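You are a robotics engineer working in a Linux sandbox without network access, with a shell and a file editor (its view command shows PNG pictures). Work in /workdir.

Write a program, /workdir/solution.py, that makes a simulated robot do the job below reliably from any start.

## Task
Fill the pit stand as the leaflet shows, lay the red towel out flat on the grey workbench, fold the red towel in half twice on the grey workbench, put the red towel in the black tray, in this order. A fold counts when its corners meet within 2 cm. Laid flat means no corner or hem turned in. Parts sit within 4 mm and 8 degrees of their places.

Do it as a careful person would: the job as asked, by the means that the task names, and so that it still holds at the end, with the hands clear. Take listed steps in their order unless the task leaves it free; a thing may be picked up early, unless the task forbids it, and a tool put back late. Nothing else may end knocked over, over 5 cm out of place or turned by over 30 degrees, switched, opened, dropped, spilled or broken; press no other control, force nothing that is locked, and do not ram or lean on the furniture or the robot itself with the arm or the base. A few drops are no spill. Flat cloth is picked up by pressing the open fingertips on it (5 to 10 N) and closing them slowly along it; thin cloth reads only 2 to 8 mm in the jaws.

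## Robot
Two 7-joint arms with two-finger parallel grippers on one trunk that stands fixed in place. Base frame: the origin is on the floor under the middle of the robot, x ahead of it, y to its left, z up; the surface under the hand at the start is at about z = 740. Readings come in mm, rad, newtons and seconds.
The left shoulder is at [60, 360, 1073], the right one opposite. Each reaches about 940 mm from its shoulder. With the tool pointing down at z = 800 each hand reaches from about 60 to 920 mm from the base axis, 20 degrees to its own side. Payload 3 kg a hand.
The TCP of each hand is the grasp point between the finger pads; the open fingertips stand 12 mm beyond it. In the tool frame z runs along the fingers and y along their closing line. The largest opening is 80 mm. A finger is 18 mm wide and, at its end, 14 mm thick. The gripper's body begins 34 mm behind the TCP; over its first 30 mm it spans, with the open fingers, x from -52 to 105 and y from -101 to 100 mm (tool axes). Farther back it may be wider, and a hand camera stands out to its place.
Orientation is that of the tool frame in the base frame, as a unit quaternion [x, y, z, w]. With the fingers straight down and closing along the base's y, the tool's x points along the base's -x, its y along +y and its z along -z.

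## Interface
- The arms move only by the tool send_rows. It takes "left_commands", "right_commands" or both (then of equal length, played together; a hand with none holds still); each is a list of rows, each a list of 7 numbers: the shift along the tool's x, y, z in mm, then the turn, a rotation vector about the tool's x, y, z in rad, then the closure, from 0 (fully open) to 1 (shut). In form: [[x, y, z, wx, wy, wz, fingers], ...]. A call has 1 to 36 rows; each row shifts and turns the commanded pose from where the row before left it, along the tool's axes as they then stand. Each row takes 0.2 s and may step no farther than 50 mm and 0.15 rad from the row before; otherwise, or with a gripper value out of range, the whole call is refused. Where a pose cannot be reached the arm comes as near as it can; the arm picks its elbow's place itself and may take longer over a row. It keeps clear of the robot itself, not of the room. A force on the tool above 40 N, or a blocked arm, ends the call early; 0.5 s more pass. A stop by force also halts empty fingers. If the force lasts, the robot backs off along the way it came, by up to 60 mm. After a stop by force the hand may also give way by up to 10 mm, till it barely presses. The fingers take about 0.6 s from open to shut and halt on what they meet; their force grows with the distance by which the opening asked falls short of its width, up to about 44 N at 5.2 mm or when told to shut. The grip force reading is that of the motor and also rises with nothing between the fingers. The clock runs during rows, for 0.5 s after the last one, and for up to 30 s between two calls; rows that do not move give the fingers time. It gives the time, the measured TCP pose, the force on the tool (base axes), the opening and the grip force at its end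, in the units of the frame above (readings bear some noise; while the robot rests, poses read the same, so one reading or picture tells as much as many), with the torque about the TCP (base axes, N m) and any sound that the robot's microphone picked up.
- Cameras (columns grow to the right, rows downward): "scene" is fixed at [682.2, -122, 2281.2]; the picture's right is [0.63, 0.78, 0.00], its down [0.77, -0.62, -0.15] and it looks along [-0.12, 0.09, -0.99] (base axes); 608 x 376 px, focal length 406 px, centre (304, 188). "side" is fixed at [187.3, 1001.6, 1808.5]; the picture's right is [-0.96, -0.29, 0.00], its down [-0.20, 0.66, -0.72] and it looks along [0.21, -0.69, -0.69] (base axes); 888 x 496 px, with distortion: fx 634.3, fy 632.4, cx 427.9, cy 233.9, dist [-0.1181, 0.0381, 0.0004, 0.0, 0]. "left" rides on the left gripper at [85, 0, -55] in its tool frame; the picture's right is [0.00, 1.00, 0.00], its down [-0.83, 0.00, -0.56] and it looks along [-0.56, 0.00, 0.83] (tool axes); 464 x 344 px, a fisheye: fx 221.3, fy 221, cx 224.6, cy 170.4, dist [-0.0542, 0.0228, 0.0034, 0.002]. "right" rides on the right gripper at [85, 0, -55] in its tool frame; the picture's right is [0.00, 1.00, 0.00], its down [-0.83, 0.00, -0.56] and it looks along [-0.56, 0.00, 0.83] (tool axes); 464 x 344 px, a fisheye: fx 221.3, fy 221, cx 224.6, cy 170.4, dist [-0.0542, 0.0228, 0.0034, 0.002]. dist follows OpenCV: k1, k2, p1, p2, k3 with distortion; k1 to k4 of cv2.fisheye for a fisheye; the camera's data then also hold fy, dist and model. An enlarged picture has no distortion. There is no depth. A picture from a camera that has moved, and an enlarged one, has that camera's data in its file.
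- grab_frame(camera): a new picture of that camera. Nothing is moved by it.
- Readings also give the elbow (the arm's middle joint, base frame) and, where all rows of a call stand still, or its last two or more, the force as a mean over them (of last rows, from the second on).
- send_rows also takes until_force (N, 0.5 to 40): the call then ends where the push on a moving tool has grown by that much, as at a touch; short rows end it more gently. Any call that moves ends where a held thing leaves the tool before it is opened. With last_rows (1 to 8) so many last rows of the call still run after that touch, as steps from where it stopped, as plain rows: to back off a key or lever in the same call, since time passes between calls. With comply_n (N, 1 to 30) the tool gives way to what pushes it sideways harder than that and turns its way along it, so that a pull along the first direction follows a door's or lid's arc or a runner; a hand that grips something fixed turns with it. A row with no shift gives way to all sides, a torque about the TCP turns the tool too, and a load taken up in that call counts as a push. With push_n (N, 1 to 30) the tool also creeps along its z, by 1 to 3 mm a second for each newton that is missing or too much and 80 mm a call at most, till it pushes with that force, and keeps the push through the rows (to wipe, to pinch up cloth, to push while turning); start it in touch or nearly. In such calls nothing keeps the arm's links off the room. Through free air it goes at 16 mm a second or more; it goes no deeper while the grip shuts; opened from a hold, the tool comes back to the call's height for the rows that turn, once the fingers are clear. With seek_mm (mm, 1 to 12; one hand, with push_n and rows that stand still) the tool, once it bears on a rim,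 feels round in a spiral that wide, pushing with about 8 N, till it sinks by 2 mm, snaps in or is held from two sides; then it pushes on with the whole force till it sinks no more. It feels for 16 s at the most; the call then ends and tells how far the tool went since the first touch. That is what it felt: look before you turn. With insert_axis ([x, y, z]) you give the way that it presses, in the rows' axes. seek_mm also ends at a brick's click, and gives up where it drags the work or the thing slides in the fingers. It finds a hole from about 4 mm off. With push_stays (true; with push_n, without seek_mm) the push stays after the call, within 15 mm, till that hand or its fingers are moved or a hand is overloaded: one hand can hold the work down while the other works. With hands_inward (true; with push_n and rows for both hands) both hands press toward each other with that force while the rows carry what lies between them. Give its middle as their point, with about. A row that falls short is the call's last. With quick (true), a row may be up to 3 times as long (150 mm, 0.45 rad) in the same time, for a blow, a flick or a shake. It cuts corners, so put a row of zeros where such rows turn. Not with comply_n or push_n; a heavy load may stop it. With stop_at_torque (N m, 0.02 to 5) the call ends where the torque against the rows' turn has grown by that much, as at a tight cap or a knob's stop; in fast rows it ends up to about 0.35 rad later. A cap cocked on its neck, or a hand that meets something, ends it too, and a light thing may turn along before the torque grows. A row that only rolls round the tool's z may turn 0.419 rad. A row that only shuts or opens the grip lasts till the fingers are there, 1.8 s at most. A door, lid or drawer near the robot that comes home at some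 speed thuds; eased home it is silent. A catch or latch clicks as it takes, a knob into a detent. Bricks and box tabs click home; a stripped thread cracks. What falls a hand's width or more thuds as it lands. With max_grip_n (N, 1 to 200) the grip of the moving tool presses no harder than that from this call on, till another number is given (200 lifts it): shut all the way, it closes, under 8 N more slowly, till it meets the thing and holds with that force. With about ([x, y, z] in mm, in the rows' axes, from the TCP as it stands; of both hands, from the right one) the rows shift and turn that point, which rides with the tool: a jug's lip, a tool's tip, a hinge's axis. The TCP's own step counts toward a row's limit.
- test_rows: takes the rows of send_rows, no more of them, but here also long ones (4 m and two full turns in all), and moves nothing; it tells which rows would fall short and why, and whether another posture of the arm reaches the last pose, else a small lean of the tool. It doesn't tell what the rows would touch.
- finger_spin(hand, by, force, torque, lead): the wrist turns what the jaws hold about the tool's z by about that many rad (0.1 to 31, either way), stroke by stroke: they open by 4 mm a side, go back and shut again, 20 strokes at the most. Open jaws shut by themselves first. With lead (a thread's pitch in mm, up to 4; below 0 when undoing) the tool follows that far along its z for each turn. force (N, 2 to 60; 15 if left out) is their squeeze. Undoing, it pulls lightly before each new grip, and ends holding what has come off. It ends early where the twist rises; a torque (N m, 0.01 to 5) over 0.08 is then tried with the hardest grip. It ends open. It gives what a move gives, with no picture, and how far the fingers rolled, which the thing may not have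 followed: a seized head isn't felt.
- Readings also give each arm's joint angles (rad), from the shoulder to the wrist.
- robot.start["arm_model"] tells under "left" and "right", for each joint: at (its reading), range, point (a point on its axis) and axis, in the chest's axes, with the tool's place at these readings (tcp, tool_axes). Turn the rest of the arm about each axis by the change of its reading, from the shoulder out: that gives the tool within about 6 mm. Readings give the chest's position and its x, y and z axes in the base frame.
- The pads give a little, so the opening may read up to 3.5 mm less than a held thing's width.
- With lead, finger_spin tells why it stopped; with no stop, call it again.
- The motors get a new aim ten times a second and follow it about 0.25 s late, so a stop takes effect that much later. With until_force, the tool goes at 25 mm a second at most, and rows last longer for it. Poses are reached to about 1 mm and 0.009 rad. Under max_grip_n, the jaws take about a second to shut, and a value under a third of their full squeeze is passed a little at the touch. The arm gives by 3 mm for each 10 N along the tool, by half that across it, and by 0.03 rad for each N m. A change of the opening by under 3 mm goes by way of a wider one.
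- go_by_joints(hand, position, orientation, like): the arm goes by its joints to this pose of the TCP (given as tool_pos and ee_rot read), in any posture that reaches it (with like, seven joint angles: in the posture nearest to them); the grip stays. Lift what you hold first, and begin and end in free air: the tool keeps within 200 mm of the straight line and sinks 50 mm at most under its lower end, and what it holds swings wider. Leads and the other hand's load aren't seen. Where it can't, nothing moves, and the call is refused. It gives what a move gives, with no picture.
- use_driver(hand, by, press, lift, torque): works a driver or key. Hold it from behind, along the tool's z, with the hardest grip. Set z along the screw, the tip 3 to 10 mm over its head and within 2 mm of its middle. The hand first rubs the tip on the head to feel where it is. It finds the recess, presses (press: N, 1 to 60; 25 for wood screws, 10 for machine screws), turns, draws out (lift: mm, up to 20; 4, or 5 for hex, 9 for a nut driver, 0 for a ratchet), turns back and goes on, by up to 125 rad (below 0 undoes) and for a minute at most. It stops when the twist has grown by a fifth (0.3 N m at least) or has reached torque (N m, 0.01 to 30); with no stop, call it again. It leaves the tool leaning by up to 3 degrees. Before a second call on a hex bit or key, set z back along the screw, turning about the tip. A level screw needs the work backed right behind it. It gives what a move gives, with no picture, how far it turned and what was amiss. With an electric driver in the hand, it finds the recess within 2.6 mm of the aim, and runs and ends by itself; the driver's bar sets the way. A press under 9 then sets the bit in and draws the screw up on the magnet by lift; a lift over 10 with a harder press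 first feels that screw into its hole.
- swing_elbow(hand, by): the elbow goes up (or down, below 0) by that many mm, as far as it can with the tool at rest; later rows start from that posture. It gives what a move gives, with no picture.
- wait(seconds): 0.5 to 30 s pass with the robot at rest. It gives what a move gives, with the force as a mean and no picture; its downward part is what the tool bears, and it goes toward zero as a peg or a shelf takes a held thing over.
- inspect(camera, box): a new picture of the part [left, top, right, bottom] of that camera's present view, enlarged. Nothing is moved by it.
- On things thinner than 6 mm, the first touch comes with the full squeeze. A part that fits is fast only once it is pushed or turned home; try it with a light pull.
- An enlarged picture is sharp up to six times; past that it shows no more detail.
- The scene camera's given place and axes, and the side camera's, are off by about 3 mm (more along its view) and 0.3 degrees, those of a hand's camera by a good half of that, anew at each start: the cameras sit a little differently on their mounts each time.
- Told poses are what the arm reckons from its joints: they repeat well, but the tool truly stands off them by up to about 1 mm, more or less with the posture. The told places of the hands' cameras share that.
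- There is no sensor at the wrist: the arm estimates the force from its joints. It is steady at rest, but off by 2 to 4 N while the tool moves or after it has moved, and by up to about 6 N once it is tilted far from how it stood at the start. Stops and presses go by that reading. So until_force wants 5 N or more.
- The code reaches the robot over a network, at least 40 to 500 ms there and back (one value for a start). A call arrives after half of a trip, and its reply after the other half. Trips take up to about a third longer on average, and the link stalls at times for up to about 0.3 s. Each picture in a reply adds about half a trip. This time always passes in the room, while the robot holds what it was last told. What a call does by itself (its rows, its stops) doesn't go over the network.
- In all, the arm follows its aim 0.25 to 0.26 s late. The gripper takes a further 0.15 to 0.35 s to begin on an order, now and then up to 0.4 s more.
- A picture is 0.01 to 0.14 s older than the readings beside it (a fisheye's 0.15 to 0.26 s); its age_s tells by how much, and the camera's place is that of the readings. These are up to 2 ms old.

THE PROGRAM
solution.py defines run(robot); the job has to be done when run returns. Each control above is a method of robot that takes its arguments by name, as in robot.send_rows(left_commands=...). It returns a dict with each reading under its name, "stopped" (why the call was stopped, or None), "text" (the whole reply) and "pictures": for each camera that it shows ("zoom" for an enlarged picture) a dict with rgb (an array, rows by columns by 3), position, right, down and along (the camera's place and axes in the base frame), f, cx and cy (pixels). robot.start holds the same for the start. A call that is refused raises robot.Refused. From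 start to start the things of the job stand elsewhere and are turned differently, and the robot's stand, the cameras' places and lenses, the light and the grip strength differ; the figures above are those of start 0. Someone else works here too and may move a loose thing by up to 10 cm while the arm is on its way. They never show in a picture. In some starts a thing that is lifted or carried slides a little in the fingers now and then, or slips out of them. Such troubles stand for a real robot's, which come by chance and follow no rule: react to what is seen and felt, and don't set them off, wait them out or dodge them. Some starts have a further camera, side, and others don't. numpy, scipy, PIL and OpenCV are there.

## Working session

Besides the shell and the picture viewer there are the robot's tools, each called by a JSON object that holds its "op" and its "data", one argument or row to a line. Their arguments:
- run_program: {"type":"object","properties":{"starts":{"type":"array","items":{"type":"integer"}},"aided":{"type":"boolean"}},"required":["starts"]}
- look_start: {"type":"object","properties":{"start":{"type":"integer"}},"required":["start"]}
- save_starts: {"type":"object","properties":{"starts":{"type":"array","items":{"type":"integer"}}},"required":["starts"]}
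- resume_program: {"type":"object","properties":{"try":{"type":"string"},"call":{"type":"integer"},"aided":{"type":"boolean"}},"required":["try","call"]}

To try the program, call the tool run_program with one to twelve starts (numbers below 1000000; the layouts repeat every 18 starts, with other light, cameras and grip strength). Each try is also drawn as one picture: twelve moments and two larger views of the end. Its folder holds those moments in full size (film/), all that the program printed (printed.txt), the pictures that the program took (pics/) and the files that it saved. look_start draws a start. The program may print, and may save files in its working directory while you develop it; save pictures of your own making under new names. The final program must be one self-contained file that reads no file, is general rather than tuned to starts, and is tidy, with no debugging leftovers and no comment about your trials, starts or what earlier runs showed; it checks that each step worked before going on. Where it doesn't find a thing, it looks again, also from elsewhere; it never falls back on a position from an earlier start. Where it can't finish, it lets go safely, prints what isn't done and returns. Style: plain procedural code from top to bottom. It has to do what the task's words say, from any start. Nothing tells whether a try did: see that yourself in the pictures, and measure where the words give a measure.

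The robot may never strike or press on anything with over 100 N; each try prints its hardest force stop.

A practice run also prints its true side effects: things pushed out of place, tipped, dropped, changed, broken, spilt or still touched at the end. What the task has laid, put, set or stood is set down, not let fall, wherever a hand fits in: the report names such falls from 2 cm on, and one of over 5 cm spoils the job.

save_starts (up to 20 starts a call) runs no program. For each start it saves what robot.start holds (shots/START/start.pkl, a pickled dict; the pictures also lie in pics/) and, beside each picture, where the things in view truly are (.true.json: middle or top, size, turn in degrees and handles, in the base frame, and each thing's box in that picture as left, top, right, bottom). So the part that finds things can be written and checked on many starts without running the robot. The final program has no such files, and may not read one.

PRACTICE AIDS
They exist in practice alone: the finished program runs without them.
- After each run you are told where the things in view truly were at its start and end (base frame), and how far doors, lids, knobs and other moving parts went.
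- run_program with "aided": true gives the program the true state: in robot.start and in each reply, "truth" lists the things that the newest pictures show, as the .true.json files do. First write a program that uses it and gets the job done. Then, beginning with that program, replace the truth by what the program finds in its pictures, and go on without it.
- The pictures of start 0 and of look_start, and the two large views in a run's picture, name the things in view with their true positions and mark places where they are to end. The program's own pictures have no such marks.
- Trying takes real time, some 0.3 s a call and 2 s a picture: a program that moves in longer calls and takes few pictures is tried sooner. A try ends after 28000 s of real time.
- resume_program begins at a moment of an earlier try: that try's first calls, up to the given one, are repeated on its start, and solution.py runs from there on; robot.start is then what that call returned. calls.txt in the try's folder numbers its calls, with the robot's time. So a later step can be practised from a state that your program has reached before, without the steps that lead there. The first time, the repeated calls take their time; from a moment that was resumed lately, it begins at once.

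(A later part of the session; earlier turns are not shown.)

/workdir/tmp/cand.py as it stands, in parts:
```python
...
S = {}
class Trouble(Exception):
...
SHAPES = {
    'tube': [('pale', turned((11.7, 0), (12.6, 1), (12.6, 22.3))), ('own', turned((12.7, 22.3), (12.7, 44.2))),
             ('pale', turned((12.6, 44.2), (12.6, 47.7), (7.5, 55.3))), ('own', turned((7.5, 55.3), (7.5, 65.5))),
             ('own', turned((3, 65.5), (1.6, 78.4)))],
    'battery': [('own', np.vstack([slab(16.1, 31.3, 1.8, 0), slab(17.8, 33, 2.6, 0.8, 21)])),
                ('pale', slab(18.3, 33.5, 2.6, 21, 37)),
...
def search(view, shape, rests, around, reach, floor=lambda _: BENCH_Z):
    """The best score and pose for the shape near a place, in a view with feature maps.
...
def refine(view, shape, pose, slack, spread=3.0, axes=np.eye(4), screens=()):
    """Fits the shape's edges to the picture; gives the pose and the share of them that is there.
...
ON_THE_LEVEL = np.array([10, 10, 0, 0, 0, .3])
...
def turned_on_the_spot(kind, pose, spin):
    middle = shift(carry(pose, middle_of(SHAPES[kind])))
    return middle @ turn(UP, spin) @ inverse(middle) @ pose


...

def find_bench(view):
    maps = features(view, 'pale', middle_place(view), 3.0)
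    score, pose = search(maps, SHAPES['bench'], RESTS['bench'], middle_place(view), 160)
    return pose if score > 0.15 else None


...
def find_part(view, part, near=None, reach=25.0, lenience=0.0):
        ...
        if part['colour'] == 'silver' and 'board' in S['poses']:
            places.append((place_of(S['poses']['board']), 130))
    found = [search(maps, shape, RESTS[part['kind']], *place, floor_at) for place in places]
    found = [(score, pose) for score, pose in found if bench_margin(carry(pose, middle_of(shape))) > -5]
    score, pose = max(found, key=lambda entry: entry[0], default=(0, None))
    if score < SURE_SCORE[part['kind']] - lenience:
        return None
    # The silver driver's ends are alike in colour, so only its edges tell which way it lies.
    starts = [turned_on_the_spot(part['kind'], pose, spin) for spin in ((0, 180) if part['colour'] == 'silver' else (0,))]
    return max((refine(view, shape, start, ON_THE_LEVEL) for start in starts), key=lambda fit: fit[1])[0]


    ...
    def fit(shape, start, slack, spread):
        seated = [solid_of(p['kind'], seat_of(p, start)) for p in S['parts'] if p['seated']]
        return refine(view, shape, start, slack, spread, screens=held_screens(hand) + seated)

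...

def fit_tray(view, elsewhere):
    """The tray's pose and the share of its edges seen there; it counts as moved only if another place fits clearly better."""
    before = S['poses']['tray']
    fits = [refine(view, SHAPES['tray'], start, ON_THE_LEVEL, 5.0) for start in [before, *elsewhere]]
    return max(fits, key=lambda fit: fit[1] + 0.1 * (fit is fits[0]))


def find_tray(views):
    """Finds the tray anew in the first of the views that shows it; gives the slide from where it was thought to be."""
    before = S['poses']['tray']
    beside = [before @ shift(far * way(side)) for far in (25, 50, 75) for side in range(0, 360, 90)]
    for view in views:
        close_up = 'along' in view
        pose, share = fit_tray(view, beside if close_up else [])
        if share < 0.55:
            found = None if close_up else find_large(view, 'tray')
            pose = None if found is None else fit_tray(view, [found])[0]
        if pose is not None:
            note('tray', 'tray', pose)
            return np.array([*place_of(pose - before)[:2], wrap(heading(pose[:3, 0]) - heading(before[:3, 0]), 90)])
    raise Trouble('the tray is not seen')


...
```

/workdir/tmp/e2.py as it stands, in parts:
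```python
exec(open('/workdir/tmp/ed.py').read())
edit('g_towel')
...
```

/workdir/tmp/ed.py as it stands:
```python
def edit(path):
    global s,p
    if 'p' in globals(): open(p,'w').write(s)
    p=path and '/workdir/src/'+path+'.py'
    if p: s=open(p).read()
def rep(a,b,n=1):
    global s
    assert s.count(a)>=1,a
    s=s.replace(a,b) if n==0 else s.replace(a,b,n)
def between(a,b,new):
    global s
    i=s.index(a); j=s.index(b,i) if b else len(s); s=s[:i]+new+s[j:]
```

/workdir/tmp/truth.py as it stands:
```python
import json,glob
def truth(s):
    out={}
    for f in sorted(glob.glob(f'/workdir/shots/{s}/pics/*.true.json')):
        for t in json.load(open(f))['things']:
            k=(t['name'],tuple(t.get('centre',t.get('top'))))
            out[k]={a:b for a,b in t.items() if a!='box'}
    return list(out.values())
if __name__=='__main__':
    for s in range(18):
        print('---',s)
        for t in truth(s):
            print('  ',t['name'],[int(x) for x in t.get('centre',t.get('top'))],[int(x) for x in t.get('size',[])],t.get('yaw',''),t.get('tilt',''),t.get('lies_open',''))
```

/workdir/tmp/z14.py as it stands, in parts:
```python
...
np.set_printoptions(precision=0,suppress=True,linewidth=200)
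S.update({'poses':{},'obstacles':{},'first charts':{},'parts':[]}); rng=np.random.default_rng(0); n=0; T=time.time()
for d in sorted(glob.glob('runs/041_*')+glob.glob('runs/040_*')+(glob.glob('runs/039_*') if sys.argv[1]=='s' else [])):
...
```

```bash
cd /workdir; cat > tmp/e3.py <<'E'
exec(open('/workdir/tmp/ed.py').read())
edit('g_towel')
rep('''def fit_tray(view, elsewhere):
    """The tray's pose and the share of its edges seen there; it counts as moved only if another place fits clearly better."""
    before = S['poses']['tray']
    fits = [refine(view, SHAPES['tray'], start, ON_THE_LEVEL, 5.0) for start in [before, *elsewhere]]
    return max(fits, key=lambda fit: fit[1] + 0.1 * (fit is fits[0]))
''','''def fit_tray(view, elsewhere, handicap):
    """The best fit of the tray where it was or, with a handicap, elsewhere: its pose and the share of its edges seen."""
    fits = [refine(view, SHAPES['tray'], start, ON_THE_LEVEL, 5.0) for start in [S['poses']['tray'], *elsewhere]]
    return max(fits[:1] + [(pose, share - handicap) for pose, share in fits[1:]], key=lambda fit: fit[1])
''')
rep("beside if close_up else [])","beside if close_up else [], 0.15)")
rep("fit_tray(view, [found])[0]","fit_tray(view, [found], 0.0)[0]")
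edit(None)
E
python3 tmp/e3.py; ./final tmp/cand.py; sed -i "s/^S.update({'poses':{}/S['cameras']=pickle.load(open('shots\/0\/start.pkl','rb'))['pictures']; S.update({'poses':{}/" tmp/z14.py; export OMP_NUM_THREADS=1; python3 tmp/z14.py s; cat > tmp/z16.py <<'E'
import glob,re,numpy as np
for f in sorted(glob.glob('runs/0[34]*/log.txt')):
    L=open(f).read().split('\n'); part=None
    try: J={int(l.split()[0]):l for l in open(f.replace('log','joints'))}
    except: continue
    for i,l in enumerate(L):
        if ' PART ' in l: part=l.split('PART ')[1]
        if 'STEP' in l: break
        if 'TROUBLE' in l and re.search('left the|leaves|slip|lost|no longer hold|not in the',l):
            n=int(l.split('#')[1].split()[0]); j=J.get(n) or J.get(n-1); P=[eval(x) for x in re.findall(r'\[.*?\]',j)][1::2]
            nx=[m for m in L[i:i+60] if 'find '+part in m and 'None' not in m][:1]
            print(f[5:-8],l[:90],'|',part,P,re.search(r'array\((.*?)\)',nx[0]).group(1) if nx else None)
E
python3 tmp/z16.py; cat tmp/f2.py | head -40; grep -n "def true_scene" -A25 tmp/lib.py; ls tmp/*.py | tr '\n' ' '; grep -l "hand_over\|carry_low" tmp/*.py
```

```text
2589 lines; longest 135
138 sc 174 [0.59, 0.53]; 138 le 174 [0.53, 0.46]; 138 ri 180 [0.51, 0.44]; 138 ri -180 [0.65, 0.38]; 139 sc -180 [0.71, 0.58]; 139 ri 174 [0.6, 0.45]; 139 le 180 [0.49, 0.45]; 139 ri 180 [0.72, 0.49]; 139 ri 101 [0.47, 0.4]; 139 ri 101 [0.42, 0.42]; 140 sc -180 [0.72, 0.59]; 140 le 174 [0.54, 0.45]; 140 le 180 [0.52, 0.44]; 140 le 180 [0.67, 0.48]; 140 sc -180 [0.63, 0.54]; 140 le -174 [0.36, 0.45]; 140 sc -180 [0.62, 0.56]; 140 le 180 [0.65, 0.42]; 141 sc -180 [0.75, 0.61]; 141 ri 174 [0.55, 0.45]; 141 ri 180 [0.49, 0.46]; 141 ri -180 [0.69, 0.51]; 141 sc -174 [0.76, 0.57]; 141 ri -174 [0.67, 0.47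]; 142 sc -180 [0.78, 0.56]; 142 ri 174 [0.57, 0.47]; 142 le -180 [0.53, 0.45]; 142 ri 180 [0.67, 0.48]; 143 sc -180 [0.82, 0.61]; 143 ri 174 [0.55, 0.48]; 143 ri 180 [0.59, 0.51]; 143 ri -180 [0.64, 0.52]; 144 sc 180 [0.78, 0.62]; 144 ri 174 [0.57, 0.48]; 144 ri 180 [0.53, 0.48]; 144 ri 180 [0.67, 0.49]; 145 sc 174 [0.65, 0.53]; 145 ri 174 [0.57, 0.43]; 145 ri -180 [0.48, 0.44]; 145 ri -180 [0.7, 0.45]; 146 sc 174 [0.61, 0.54]; 146 le 174 [0.67, 0.41]; 146 ri 180 [0.56, 0.46]; 146 le 180 [0.65, 0.49]; 147 sc -180 [0.8, 0.64]; 147 ri 180 [0.53, 0.38]; 147 ri -180 [0.59, 0.4]; 147 le -180 [0.71, 0.48]; 148 sc 180 [0.84, 0.59]; 148 ri 174 [0.58, 0.48]; 148 ri 180 [0.49, 0.48]; 148 ri 180 [0.67, 0.48]; 149 sc 180 [0.84, 0.6]; 149 ri 174 [0.55, 0.43]; 149 le 180 [0.51, 0.44]; 149 le -180 [0.71, 0.44]; 149 sc -180 [0.82, 0.6]; 149 le -180 [0.68, 0.46]; 149 sc -180 [0.83, 0.63]; 149 le -174 [0.64, 0.48]; 150 sc -180 [0.78, 0.57]; 150 ri 174 [0.59, 0.43]; 150 ri -180 [0.6, 0.4]; 150 le -180 [0.69, 0.46]; 151 sc 180 [0.76, 0.61]; 151 ri 180 [0.61, 0.53]; 151 ri 180 [0.51, 0.46]; 151 ri 180 [0.6, 0.49]; 152 sc -180 [0.89, 0.59]; 152 le 180 [0.59, 0.48]; 152 ri -180 [0.54, 0.54]; 152 le -180 [0.68, 0.46]; 152 sc 96 [0.39, 0.41]; 153 sc -180 [0.78, 0.6]; 153 ri 174 [0.55, 0.43]; 153 le 180 [0.53, 0.47]; 153 ri 180 [0.7, 0.47]; 154 sc -180 [0.83, 0.62]; 154 le 174 [0.57, 0.46]; 154 le 180 [0.48, 0.44]; 154 le 180 [0.7, 0.49]; 155 sc 180 [0.86, 0.59]; 155 ri 174 [0.55, 0.45]; 155 ri 180 [0.51, 0.48]; 155 ri 180 [0.68, 0.47]; 156 sc -180 [0.59, 0.62]; 156 le 174 [0.53, 0.46]; 156 ri 180 [0.54, 0.5]; 156 ri -180 [0.67, 0.43]; 159 sc -180 [0.77, 0.58]; 159 ri 180 [0.6, 0.49]; 159 ri -180 [0.5, 0.46]; 159 ri -180 [0.69, 0.48]; 161 sc -180 [0.81, 0.64]; 161 ri 174 [0.55, 0.46]; 161 ri 180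 [0.51, 0.43]; 161 ri 180 [0.7, 0.47]; 162 sc 180 [0.83, 0.57]; 162 ri 174 [0.6, 0.45]; 162 ri 180 [0.51, 0.43]; 162 ri 180 [0.66, 0.46]; 165 sc 180 [0.69, 0.57]; 165 ri 180 [0.67, 0.46]; 165 ri 180 [0.52, 0.45]; 165 le 180 [0.73, 0.47]; 167 sc -174 [0.61, 0.57]; 167 ri 180 [0.62, 0.5]; 167 le 180 [0.5, 0.45]; 167 le -180 [0.7, 0.49]; 168 sc 180 [0.86, 0.64]; 168 ri 174 [0.53, 0.43]; 168 ri 180 [0.53, 0.45]; 168 le -180 [0.67, 0.48]; 169 sc -180 [0.78, 0.62]; 169 ri 174 [0.55, 0.45]; 169 ri 180 [0.51, 0.42]; 169 ri -180 [0.71, 0.51]; 170 sc -180 [0.76, 0.59]; 170 le 180 [0.56, 0.51]; 170 le 180 [0.69, 0.45]; 170 ri -180 [0.55, 0.42]; 170 le -180 [0.66, 0.48]; 170 sc -143 [0.62, 0.57]; 170 ri 37 [0.53, 0.7]; 170 ri -148 [0.58, 0.42]; 170 ri 37 [0.52, 0.72]; 170 ri -148 [0.68, 0.46]; 170 ri 41 [0.56, 0.71]; 170 ri -148 [0.59, 0.45]; 170 ri 37 [0.55, 0.71]; 170 ri -148 [0.65, 0.45]; 170 ri 37 [0.53, 0.68]; 170 ri -148 [0.57, 0.44]; 170 ri -143 [0.7, 0.53]; 171 sc 180 [0.78, 0.58]; 171 ri 180 [0.61, 0.51]; 171 le 180 [0.54, 0.45]; 171 ri 180 [0.7, 0.48]; 172 sc -180 [0.74, 0.54]; 172 le 174 [0.56, 0.45]; 172 le 180 [0.51, 0.44]; 172 le -180 [0.71, 0.48]; 173 sc -180 [0.72, 0.53]; 173 ri 174 [0.57, 0.46]; 173 ri 180 [0.5, 0.42]; 173 ri 180 [0.64, 0.47]; 174 sc -180 [0.75, 0.57]; 174 le 174 [0.57, 0.44]; 174 le 174 [0.6, 0.43]; 174 le 174 [0.62, 0.5]; 174 le 174 [0.58, 0.5]; 174 ri 174 [0.44, 0.45]; 174 ri 174 [0.68, 0.47]; 175 sc -180 [0.74, 0.58]; 175 ri 174 [0.53, 0.47]; 175 le -180 [0.51, 0.48]; 175 ri -180 [0.68, 0.5]; 176 sc -180 [0.85, 0.61]; 176 le 174 [0.54, 0.44]; 176 le 180 [0.56, 0.44]; 176 le -180 [0.68, 0.49]; 177 sc -180 [0.85, 0.61]; 177 ri 174 [0.56, 0.45]; 177 ri 180 [0.58, 0.51]; 177 ri -180 [0.65, 0.48]; 178 sc -180 [0.76, 0.52]; 178 ri 174 [0.55, 0.46]; 178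 ri 180 [0.49, 0.43]; 178 ri 180 [0.64, 0.48]; 179 sc 174 [0.59, 0.5]; 179 ri 174 [0.57, 0.44]; 179 ri 180 [0.5, 0.44]; 179 ri -180 [0.65, 0.5]; 0 14.73672103881836
031_start77   96.2 #43 TROUBLE stopped in row 6 (left hand): the held thing left the tool; the command | yellow tube for hole 2 [[481, 157, 907], [390, -340, 1033]] None
031_start77  372.0 #354 TROUBLE stopped in row 6 (left hand): the held thing left the tool; the comman | green tube for hole 3 [[674, 224, 898], [390, -340, 1033]] [665.4, 229.1, 779.2]
031_start78  205.3 #119 TROUBLE the black battery for hole 5 is not in the right hand | black battery for hole 5 [[190, 690, 1012], [372, 309, 916]] [ 245.7, -144.1,  769. ]
031_start78  731.4 #478 TROUBLE the black battery for hole 5 is not in the left hand | black battery for hole 5 [[244, -86, 756], [390, -341, 1033]] [ 245.7, -148.3,  769. ]
031_start78  806.1 #524 TROUBLE the orange driver for hole 7 is not in the left hand | orange driver for hole 7 [[494, 384, 885], [390, -340, 1033]] [523.8, 364.4, 754.3]
031_start78 1139.7 #738 TROUBLE the black battery for hole 5 is not in the left hand | black battery for hole 5 [[282, -173, 789], [390, -340, 1033]] [245.8, -88.4, 769. ]
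031_start80  548.2 #278 TROUBLE stopped (left hand): the held thing left the tool; the commanded pose  | silver driver for hole 10 [[489, 47, 898], [389, -340, 1033]] [379.5, 253.2, 748.3]
031_start80  743.4 #366 TROUBLE stopped (right hand): the held thing left the tool; the commanded pose | silver driver for hole 10 [[190, 690, 1013], [484, 33, 906]] [501.1,  23.2, 748.3]
031_start80  783.1 #389 TROUBLE stopped (right hand): the held thing left the tool; the commanded pose | silver driver for hole 10 [[190, 689, 1013], [493, 58, 905]] [365.5, 456.7, 748.3]
031_start81  113.0 #50 TROUBLE stopped (left hand): the held thing left the tool; the commanded pose i | yellow tube for hole 2 [[540, 180, 1097], [390, -340, 1033]] [539. , 118.1, 752.5]
031_start81  292.8 #149 TROUBLE stopped in row 6 (left hand): the held thing left the tool; the comman | black battery for hole 4 [[515, 2, 891], [389, -340, 1033]] [517.7,   2.7, 769. ]
031_start81  610.7 #324 TROUBLE the pink driver for hole 9 is not in the left hand | pink driver for hole 9 [[495, 336, 759], [390, -339, 1033]] [517.8, 282.9, 754.3]
031_start82  569.2 #255 TROUBLE the pink driver for hole 9 is not in the left hand | pink driver for hole 9 [[497, 381, 758], [390, -339, 1033]] [519.7, 332.7, 754.3]
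031_start88  290.5 #130 TROUBLE the black battery for hole 5 is not in the right hand | black battery for hole 5 [[191, 690, 1013], [499, 0, 753]] [476.8,  72.8, 749. ]
032_start96   98.6 #47 TROUBLE the black battery for hole 4 is not in the left hand | black battery for hole 4 [[599, 158, 826], [390, -340, 1033]] [599.6, 154.2, 769. ]
033_start108  114.3 #52 TROUBLE stopped in row 1 (left hand): the held thing left the tool; the command | black battery for hole 4 [[706, 111, 828], [389, -340, 1033]] [664.8,  99.2, 749. ]
037_start127  259.3 #143 TROUBLE the purple driver for hole 6 is not in the right hand | purple driver for hole 6 [[190, 690, 1013], [593, 185, 759]] [670.9, 183.2, 754.3]
037_start127  407.9 #232 TROUBLE the teal driver for hole 8 is not in the right hand | teal driver for hole 8 [[190, 690, 1013], [592, 89, 802]] [596.9,  82.2, 754.3]
037_start133  415.5 #195 TROUBLE the orange driver for hole 7 is not in the left hand | orange driver for hole 7 [[546, 334, 802], [390, -340, 1033]] [553. , 328.5, 754.3]
037_start135  306.2 #160 TROUBLE the purple driver for hole 6 is not in the right hand | purple driver for hole 6 [[190, 690, 1013], [496, 286, 802]] [468.9, 286. , 754.3]
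037_start135  392.7 #213 TROUBLE the orange driver for hole 7 is not in the left hand | orange driver for hole 7 [[494, 384, 801], [390, -340, 1033]] [488.1, 386.6, 754.3]
037_start135  619.5 #343 TROUBLE stopped (right hand): the held thing left the tool; the commanded pose | silver driver for hole 10 [[190, 689, 1013], [497, 238, 801]] [487.5, 241.2, 754.3]
039_start140  387.5 #206 TROUBLE stopped (left hand): the held thing left the tool; the commanded pose  | purple driver for hole 6 [[424, 228, 915], [390, -340, 1033]] [480.5, 172. , 748.3]
039_start140  678.2 #374 TROUBLE stopped (left hand): the held thing left the tool; the commanded pose  | silver driver for hole 10 [[500, 216, 827], [390, -339, 1032]] [559.8, 182.9, 748.3]
039_start140  715.7 #397 TROUBLE the silver driver for hole 10 is not in the left hand | silver driver for hole 10 [[560, 185, 754], [390, -340, 1033]] [503. , 178.6, 748.3]
039_start141  148.6 #72 TROUBLE the green tube for hole 3 is not in the left hand | green tube for hole 3 [[666, 327, 795], [390, -340, 1033]] [669.2, 326.6, 752.5]
039_start141  596.5 #332 TROUBLE the silver driver for hole 10 is not in the right hand | silver driver for hole 10 [[189, 690, 1013], [496, 138, 802]] [500.1, 139.3, 754.3]
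039_start143  361.1 #190 TROUBLE stopped (left hand): the held thing left the tool; the commanded pose  | orange driver for hole 7 [[452, 1, 913], [390, -339, 1033]] [468.1,  35. , 748.3]
039_start146  242.5 #127 TROUBLE the purple driver for hole 6 is not in the left hand | purple driver for hole 6 [[595, 290, 759], [390, -340, 1033]] [652.2, 296.9, 754.3]
039_start147  228.0 #115 TROUBLE stopped in row 1 (left hand): the held thing left the tool; the comman | black battery for hole 5 [[683, 376, 828], [390, -340, 1033]] [676.9, 318.5, 756.5]
039_start148  255.7 #142 TROUBLE the purple driver for hole 6 is not in the right hand | purple driver for hole 6 [[190, 690, 1013], [542, 238, 760]] [600.4, 262.2, 754.3]
039_start149  621.6 #300 TROUBLE the silver driver for hole 10 is not in the left hand | silver driver for hole 10 [[494, 237, 802], [390, -339, 1033]] [495.6, 238.7, 754.3]
039_start149  661.1 #316 TROUBLE the silver driver for hole 10 is not in the left hand | silver driver for hole 10 [[494, 233, 761], [390, -340, 1033]] [569.8, 224.3, 754.3]
040_start152  533.9 #271 TROUBLE the pink driver for hole 9 is not in the left hand | pink driver for hole 9 [[595, 388, 760], [390, -340, 1033]] [659.6, 330.5, 754.3]
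040_start153  368.5 #183 TROUBLE the orange driver for hole 7 is not in the left hand | orange driver for hole 7 [[494, 384, 759], [390, -340, 1033]] [565. , 361.3, 754.3]
040_start155  311.8 #148 TROUBLE the purple driver for hole 6 is not in the right hand | purple driver for hole 6 [[190, 690, 1013], [547, 236, 759]] [618.6, 238. , 754.3]
040_start155  346.0 #168 TROUBLE stopped (right hand): the held thing left the tool; the commanded pose | purple driver for hole 6 [[190, 690, 1013], [592, 176, 828]] [618.5, 232.4, 754.3]
040_start159  512.6 #245 TROUBLE stopped (right hand): the held thing left the tool; the commanded pose | orange driver for hole 7 [[190, 690, 1013], [410, -105, 905]] [ 329.2, -176.7,  748.3]
040_start159  557.3 #275 TROUBLE stopped (right hand): the held thing left the tool; the commanded pose | orange driver for hole 7 [[190, 690, 1013], [389, -123, 878]] [387.7, -38.1, 748.3]
040_start161  291.3 #158 TROUBLE stopped (left hand): the held thing left the tool; the commanded pose  | purple driver for hole 6 [[372, 58, 882], [390, -340, 1033]] [369.5,  78.6, 770.3]
041_start170  230.4 #133 TROUBLE the purple driver for hole 6 is not in the left hand | purple driver for hole 6 [[594, 338, 802], [390, -340, 1033]] [599.7, 339.8, 754.3]
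041_start170  316.4 #185 TROUBLE stopped (left hand): the held thing left the tool; the commanded pose  | purple driver for hole 6 [[454, 171, 910], [390, -340, 1033]] None
041_start170  541.6 #410 TROUBLE stopped (left hand): the held thing left the tool; the commanded pose  | orange driver for hole 7 [[592, 436, 950], [390, -340, 1033]] [598.1, 423.6, 754.3]
041_start170  634.0 #471 TROUBLE stopped (right hand): the held thing left the tool; the commanded pose | orange driver for hole 7 [[190, 690, 1013], [485, 26, 822]] [445.8,  35.6, 748.3]
041_start170  881.0 #642 TROUBLE stopped (left hand): the held thing left the tool; the commanded pose  | silver driver for hole 10 [[513, 94, 879], [390, -339, 1033]] [574.9, 168.1, 748.3]
041_start172  349.1 #212 TROUBLE stopped (left hand): the held thing left the tool; the commanded pose  | teal driver for hole 8 [[504, 120, 854], [390, -340, 1033]] [616.8,  97.7, 748.3]
041_start174  204.1 #106 TROUBLE the black battery for hole 5 is not in the right hand | black battery for hole 5 [[190, 689, 1014], [694, 124, 755]] [613.3, 124.5, 756.5]
041_start174  405.0 #222 TROUBLE the purple driver for hole 6 is not in the left hand | purple driver for hole 6 [[594, 285, 801], [390, -340, 1033]] [601.3, 288.2, 754.3]
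041_start174  438.4 #242 TROUBLE the purple driver for hole 6 is not in the left hand | purple driver for hole 6 [[599, 282, 802], [390, -340, 1033]] [608.3, 277.7, 754.3]
041_start174  610.7 #338 TROUBLE stopped (right hand): the held thing left the tool; the commanded pose | orange driver for hole 7 [[190, 690, 1012], [452, 44, 926]] [460.1,  -3.9, 748.3]
exec(open('/workdir/tmp/lib.py').read())
def pick(hand,part,w):
    put_arm(hand,w['joints'][-1]); hold(hand,part,S['poses'][part['name']]); put_arm(hand,w['joints'][0]); return True
look_at_held=lambda h:None
class Done(Exception): pass
def travel(h,q): raise Done()
_bp=best_pair
def best_pair(*a):
    r=_bp(*a); S['ho'].append(r and round(r['cost'])); return r
def put_down(h,p):
    part,_=S['held'][h]; S['ho']=[p[:2].tolist(),round(free_room(p))]; note(part['name'],part['kind'],shift(p)@RESTS[part['kind']][0][0])
for s in map(int,sys.argv[1:]):
    true_scene(s); o='%2d'%s; t0=time.time()
    for p in S['parts']:
        fake_park('right'); fake_park('left'); S['ho']=[]
        try: take_by_its_top(p)
        except Done: pass
        except Trouble as e: o+=' !!'+str(e)
        c=min(S['plan'],key=lambda x:x[0]); o+=' |%.0f %s>%s'%(c[0],c[1][0],str(c[2])[0])+(' %s/%s'%c[3:5] if c[3] is not None else '')+(' S' if c[5] else '')
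        if S['ho']: o+=' '+(str(min([x for x in S['ho'] if x] or [0])) if c[2] else str(S["ho"]))
        p['seated']=True; note(p['name'],p['kind'],seat_of(p)); S['held'].clear(); set_load('left'); set_load('right')
        for h in HANDS: put_arm(h,S['robot'].start[h+'_joint angles'])
    print(o,'%.0fs'%(time.time()-t0),flush=True)
41:def true_scene(s):
42-    r=Rb(); r.start=pickle.load(open(f'/workdir/shots/{s}/start.pkl','rb')); prepare(r); read_cameras(); T=truth(s); list_parts()
43-    b=np.array([t for t in T if t['name']=='grey workbench'][0]['top'])
44-    note('bench','bench',shift(b)); note('board','board',shift(b+[-140,250,0])@turn(UP,90))
45-    lf=[t for t in T if 'leaflet' in t['name']] or [{'centre':b+[160,160,0],'yaw':-90}]
46-    note('leaflet','leaflet',shift(at_height(lf[0]['centre'],740))@turn(UP,lf[0]['yaw'])@shift(0,-96.5,0))
47-    t=[t for t in T if t['name']=='pit stand'][0]; note('stand','stand',shift(at_height(t['centre'],740))@turn(UP,t['yaw']))
48-    t=[t for t in T if t['name']=='towel tray'][0]; note('tray','tray',shift(at_height(t['top'],740))@turn(UP,t['yaw']))
49-    left=list(T)
50-    for p in S['parts']:
51-        t=[t for t in left if p['kind'] in t['name'] and (p['colour'] in t['name'] or p['kind']=='battery')][0]; left.remove(t)
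52-        R=turn(UP,t['yaw'])
53-        if t['tilt']>45: R=R@(turn([1,0,0],-90) if t['centre'][2]>750 else turn([0,1,0],90))
54-        note(p['name'],p['kind'],shift(t['centre'])@R@shift(-middle_of(SHAPES[p['kind']])))
55-    return T
56-def put_arm(hand,q):
57-    P=tool_poses(hand,np.array([q]))[0]; S['now'].update({hand+'_joint angles':list(q),hand+'_tool_pos':P[:3,3],hand+'_ee_rot':Rotation.from_matrix(P[:3,:3]).as_quat()})
58-def fake_park(hand):
59-    place = shoulder(hand) + {'left': (130, 330, -60), 'right': (330, 20, -40)}[hand]
60-    put_arm(hand,ways_to_do(hand,[{'poses':[pointing_down(place,heading(place-shoulder(hand))+180)],'cost':0}],80)[0]['joints'][0])
61-load('e_stand'); log=lambda *a:None
62-def cal_from_start():
63-    global look
64-    old=look; look=lambda h,p: dict(present_view(h),camera=h)
65-    for h in HANDS: calibrate(h)
66-    look=old
tmp/a.py tmp/b.py tmp/cand.py tmp/clean.py tmp/d1.py tmp/dr.py tmp/dry.py tmp/e.py tmp/e1.py tmp/e2.py tmp/e3.py tmp/ed.py tmp/f1.py tmp/f2.py tmp/f3.py tmp/f_old.py tmp/fake.py tmp/g_old.py tmp/kin.py tmp/lib.py tmp/m1.py tmp/m2.py tmp/m3.py tmp/m4.py tmp/m5.py tmp/m6.py tmp/m7.py tmp/mont.py tmp/names.py tmp/ortho.py tmp/pc.py tmp/q1.py tmp/q10.py tmp/q11.py tmp/q12.py tmp/q2.py tmp/q3.py tmp/q4.py tmp/q5.py tmp/q6.py tmp/q7.py tmp/q8.py tmp/q9.py tmp/s1.py tmp/s2.py tmp/sl.py tmp/sol_046.py tmp/sol_047.py tmp/sp.py tmp/st.py tmp/sum.py tmp/sv.py tmp/t1.py tmp/t10.py tmp/t11.py tmp/t12.py tmp/t2.py tmp/t3.py tmp/t4.py tmp/t5.py tmp/t6.py tmp/t7.py tmp/t8.py tmp/t9.py tmp/tr.py tmp/truth.py tmp/ts.py tmp/tv.py tmp/u1.py tmp/u10.py tmp/u11.py tmp/u12.py tmp/u2.py tmp/u3.py tmp/u4.py tmp/u5.py tmp/u6.py tmp/u7.py tmp/u8.py tmp/u9.py tmp/v1.py tmp/v2.py tmp/v3.py tmp/v4.py tmp/v5.py tmp/v6.py tmp/vt.py tmp/w1.py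 tmp/w2.py tmp/w3.py tmp/w4.py tmp/w5.py tmp/w6.py tmp/w7.py tmp/w8.py tmp/y1.py tmp/y2.py tmp/y3.py tmp/y4.py tmp/y5.py tmp/y6.py tmp/y7.py tmp/y8.py tmp/y9.py tmp/z1.py tmp/z10.py tmp/z11.py tmp/z12.py tmp/z13.py tmp/z14.py tmp/z15.py tmp/z16.py tmp/z2.py tmp/z3.py tmp/z4.py tmp/z5.py tmp/z6.py tmp/z7.py tmp/z8.py tmp/z9.py tmp/zl.py tmp/cand.py
tmp/clean.py
tmp/sol_046.py
tmp/sol_047.py
```

```bash
cd /workdir; cat > tmp/e4.py <<'E'
exec(open('/workdir/tmp/ed.py').read())
edit('d_scene')
rep('''    starts = [turned_on_the_spot(part['kind'], pose, spin) for spin in ((0, 180) if part['colour'] == 'silver' else (0,))]
    return max((refine(view, shape, start, ON_THE_LEVEL) for start in starts), key=lambda fit: fit[1])[0]
''','''    reversed_poses = [turned_on_the_spot('driver', pose, 180)] if part['colour'] == 'silver' else []
    return best_level_fit(view, part['kind'], pose, reversed_poses, 0.06)[0]
''')
rep('''def find_bench(view):''','''def best_level_fit(view, kind, likely, others, handicap, spread=3.0):
    """The best fit of a resting thing near its likely pose or, with a handicap on their share, near the others."""
    first, *rest = [refine(view, SHAPES[kind], start, ON_THE_LEVEL, spread) for start in [likely, *others]]
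    return max([first] + [(pose, share - handicap) for pose, share in rest], key=lambda fit: fit[1])


def find_bench(view):''')
edit('g_towel')
rep('''def fit_tray(view, elsewhere, handicap):
    """The best fit of the tray where it was or, with a handicap, elsewhere: its pose and the share of its edges seen."""
    fits = [refine(view, SHAPES['tray'], start, ON_THE_LEVEL, 5.0) for start in [S['poses']['tray'], *elsewhere]]
    return max(fits[:1] + [(pose, share - handicap) for pose, share in fits[1:]], key=lambda fit: fit[1])


''','')
rep("fit_tray(view, beside if close_up else [], 0.15)","best_level_fit(view, 'tray', before, beside if close_up else [], 0.15, 5.0)")
rep("fit_tray(view, [found], 0.0)[0]","best_level_fit(view, 'tray', before, [found], 0.0, 5.0)[0]")
edit(None)
E
python3 tmp/e4.py; ./final tmp/cand.py; export OMP_NUM_THREADS=1; python3 tmp/z13.py a tmp/cand.py > tmp/o1 & python3 tmp/z13.py b tmp/cand.py | grep -v hand | tail -9; wait; cat tmp/o1; sed -n 1,40p tmp/lib.py; grep -n "^def gap_cost" -A62 src/a_core.py
```

```text
2589 lines; longest 135
1046.0 6 [ 418.9 -562.   740. ] 0.42 [ 418.9 -562.   740. ]
1095.5 6 [ 418.8 -562.   740. ] 0.4 [ 418.5 -566.9  740. ]
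1150.4 6 [ 418.8 -562.4  740. ] 0.52 [ 418.8 -562.4  740. ]
1164.3 12 [ 418.8 -562.4  740. ] 0.52 [ 418.8 -562.4  740. ]
no 1192.2 15 [ 424.4 -552.4  740. ] 0.11 [ 418.8 -562.4  740. ]
no 1214.0 6 [ 414.9 -562.8  740. ] 0.24 [ 418.8 -562.4  740. ]
no 1262.9 6 [ 414.9 -562.5  740. ] 0.24 [ 418.8 -562.4  740. ]
no 1316.3 6 [ 414.8 -562.9  740. ] 0.24 [ 418.8 -562.4  740. ]
no 1385.3 6 [ 414.9 -563.   740. ] 0.25 [ 418.8 -562.4  740. ]
620.9 [597.1 239.1 748.3] -180 [0.63, 0.43]
666.6 [513.4  59.  748.3] -128 [0.59, 0.46]
677.3 [509.3  55.  748.3] -125 [0.63, 0.4]
685.9 [513.5  53.4 748.3] -128 [0.64, 0.47]
694.6 [509.8  55.1 748.3] -126 [0.6, 0.39]
705.1 [513.   59.1 748.3] -128 [0.57, 0.47]
715.8 [504.3  59.1 748.3] -125 [0.63, 0.46]
724.3 [513.5  54.6 748.3] -126 [0.69, 0.49]
733.5 [508.6  56.1 748.3] -128 [0.6, 0.41]
743.1 [513.2  58.7 748.3] -128 [0.61, 0.49]
753.5 [509.3  56.1 748.3] -128 [0.61, 0.37]
764.0 [513.1  60.2 748.3] -126 [0.63, 0.45]
import pickle,time,json,sys,glob,os
sys.path.insert(0,'/workdir/tmp')
from truth import truth
def load(*parts):
    for p in parts: exec(compile(open(f'/workdir/src/{p}.py').read(),p,'exec'),globals())
load('a_core','b_cam')
np.set_printoptions(precision=2,suppress=True,linewidth=200)
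def V(run,n): return pickle.load(open(f'/workdir/runs/{run}/v{n:03d}.pkl','rb'))
def rect(v,pose,xr,yr,res):
    xs=np.arange(xr[0],xr[1],res)+res/2; ys=np.arange(yr[1],yr[0],-res)-res/2
    g=np.stack(list(np.meshgrid(xs,ys))+[np.zeros((len(ys),len(xs)))],-1)
    return sample(v['rgb'],project(v,carry(pose,g)))[:,:,::-1].copy()
def grid(im,xr,yr,res,step=10):
    for x in range(int(np.ceil(xr[0]/step))*step,int(xr[1])+1,step):
        c=int((x-xr[0])/res); cv2.line(im,(c,0),(c,6),(0,255,255),1); cv2.putText(im,str(x),(c-8,18),0,.33,(0,255,255),1)
        for y in range(int(np.ceil(yr[0]/step))*step,int(yr[1])+1,step): cv2.circle(im,(c,int((yr[1]-y)/res)),1,(0,255,255),-1)
    for y in range(int(np.ceil(yr[0]/step))*step,int(yr[1])+1,step):
        r=int((yr[1]-y)/res); cv2.putText(im,str(y),(0,r+4),0,.33,(0,255,255),1)
    return im
def show(ims,cols=3,name='a'):
    h=max(i.shape[0] for i in ims); w=max(i.shape[1] for i in ims); R=np.zeros((h*((len(ims)+cols-1)//cols),w*min(cols,len(ims)),3),np.uint8)
    for k,i in enumerate(ims):
        if i.ndim==2: i=np.dstack([i]*3)
        R[k//cols*h:k//cols*h+i.shape[0],k%cols*w:k%cols*w+i.shape[1]]=i
    cv2.imwrite(f'/workdir/tmp/{name}.png',R)
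load('c_fit')
RUNS=['014_start18']+[os.path.basename(r) for r in sorted(glob.glob('/workdir/runs/015*'))]
class Rb: Refused=KeyError
def begin(run):
    r=Rb(); r.start=pickle.load(open(f'/workdir/runs/{run}/start.pkl','rb')); prepare(r); read_cameras(); return truth(int(run.split('start')[1])%18)
def draw(im,v,shape,pose,col=(0,255,255),k=1):
    for u in project(v,outline(v,shape,pose)[0]): cv2.circle(im,tuple((((u+.5)*k-.5)*16).astype(int)),6,col,-1,cv2.LINE_AA,4)
    return im
def bgr(v,k=1): return cv2.resize(v['rgb'][:,:,::-1],None,fx=k,fy=k,interpolation=cv2.INTER_AREA if k<1 else cv2.INTER_CUBIC)
os.system('rm -f /workdir/tmp/a.png')
load('d_scene')

def whole(r):
    a,b=V(r,1),V(r,9); v=dict(a); v['rgb']=np.hstack([a['rgb'][:,:720],b['rgb'][50:,250:]]); return v

270:def gap_cost(gap):
271-    return 30.0 / (np.clip(gap, 0, 40) + 4.0)
272-
273-
274-def ways_to_do(hand, options, opening, ignore=(), other_arm=None):
275-    """The postures in which the arm gets through an option's poses, the best first.
276-
277-    An option is a dict with 'poses' (equally many in each) and 'cost'. The other arm is given by its balls.
278-    After troubles, chance has a say, so that a way that has failed is not tried again and again.
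279-    """
280-    arm = S['arms'][hand]
281-    swings = np.array([0, .4, -.4, .8, -.8, 1.2, -1.2, 1.6, -1.6])
282-    paths = np.array([np.concatenate([o['poses'][:1]] + [blend(a, b, (1 / 3, 2 / 3, 1)) for a, b
283-                                                          in zip(o['poses'], o['poses'][1:])]) for o in options])
284-    which = np.repeat(np.arange(len(options)), len(swings))
285-    swing = np.tile(swings, len(options))
286-    first = paths[which, 0]
287-    wrist = first[:, :3, 3] - 207 * first[:, :3, 2] - shoulder(hand)
288-    bearing = np.arctan2(wrist[:, 1], wrist[:, 0])
289-    joints = np.tile([0, 0.3, 0, 2.1, 0, 0.9, 0], (len(which), 1))
290-    joints[:, 0] = -SIDE[hand] * (bearing + swing)
291-    joints[:, 2] = SIDE[hand] * swing
292-    roll = tool_poses(hand, joints)[:, :3, :3].transpose(0, 2, 1) @ first[:, :3, :3]
293-    joints[:, 6] = -SIDE[hand] * np.arctan2(roll[:, 1, 0] - roll[:, 0, 1], roll[:, 0, 0] + roll[:, 1, 1])
294-    joints, _ = solve_joints(hand, joints, first, 12, keep_first=True)
295-    middle = (arm['low'] + arm['high']) / 2
296-    joints = middle + wrap(joints - middle, 2 * np.pi)
297-    track, least = joints[:, None][:, :0], np.full(len(which), np.inf)
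298-    for k in range(paths.shape[1]):
299-        joints, good = solve_joints(hand, joints, paths[which, k], 3)
300-        balls = ball_places(hand, joints, opening)
301-        least = np.minimum(least, room_gap(balls[:, :-LOAD_BALLS], ignore))
302-        if other_arm is not None:
303-            least = np.minimum(least, arms_gap(balls, other_arm))
304-        good &= (least > 0) & (joints > arm['low']).all(1) & (joints < arm['high']).all(1)
305-        track = np.concatenate([track, joints[:, None]], 1)
306-        joints, track, least, which, swing = (a[good] for a in (joints, track, least, which, swing))
307-        if not len(which):
308-            return []
309-    slack = np.minimum(track - arm['low'], arm['high'] - track).min((1, 2))
310-    cost = (np.array([options[i]['cost'] for i in which]) + gap_cost(least) + np.abs(swing)
311-            + 0.2 / (np.minimum(slack, 0.5) + 0.06) + 0.15 * np.abs(track[:, 0] - joints_of(hand)).max(1)
312-            + 1.5 * S['troubles'] * S['chance'].random(len(options))[which])
313-    return [dict(options[which[i]], cost=cost[i], joints=track[i]) for i in np.argsort(cost)]
314-
315-
316-def best_pair(options, opening, ignore=()):
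317-    """The best way for both arms to get through their poses together, or None."""
318-    ways = {h: ways_to_do(h, options[h], opening, ignore) for h in HANDS}
319-    if not all(ways.values()):
320-        return None
321-    balls = {h: np.array([ball_places(h, w['joints'], opening) for w in ways[h]], np.float32) for h in HANDS}
322-    right_costs = np.array([w['cost'] for w in ways['right']])
323-    best = None
324-    for left, left_balls in zip(ways['left'], balls['left']):
325-        if best and left['cost'] + right_costs[0] + gap_cost(np.inf) >= best['cost']:
326-            break
327-        gap = arms_gap(balls['right'], left_balls).min(1)
328-        cost = np.where(gap > 0, left['cost'] + right_costs + gap_cost(gap), np.inf)
329-        if cost.min() < (best['cost'] if best else np.inf):
330-            best = {'cost': cost.min(), 'left': left, 'right': ways['right'][cost.argmin()]}
331-    return best
332-
```

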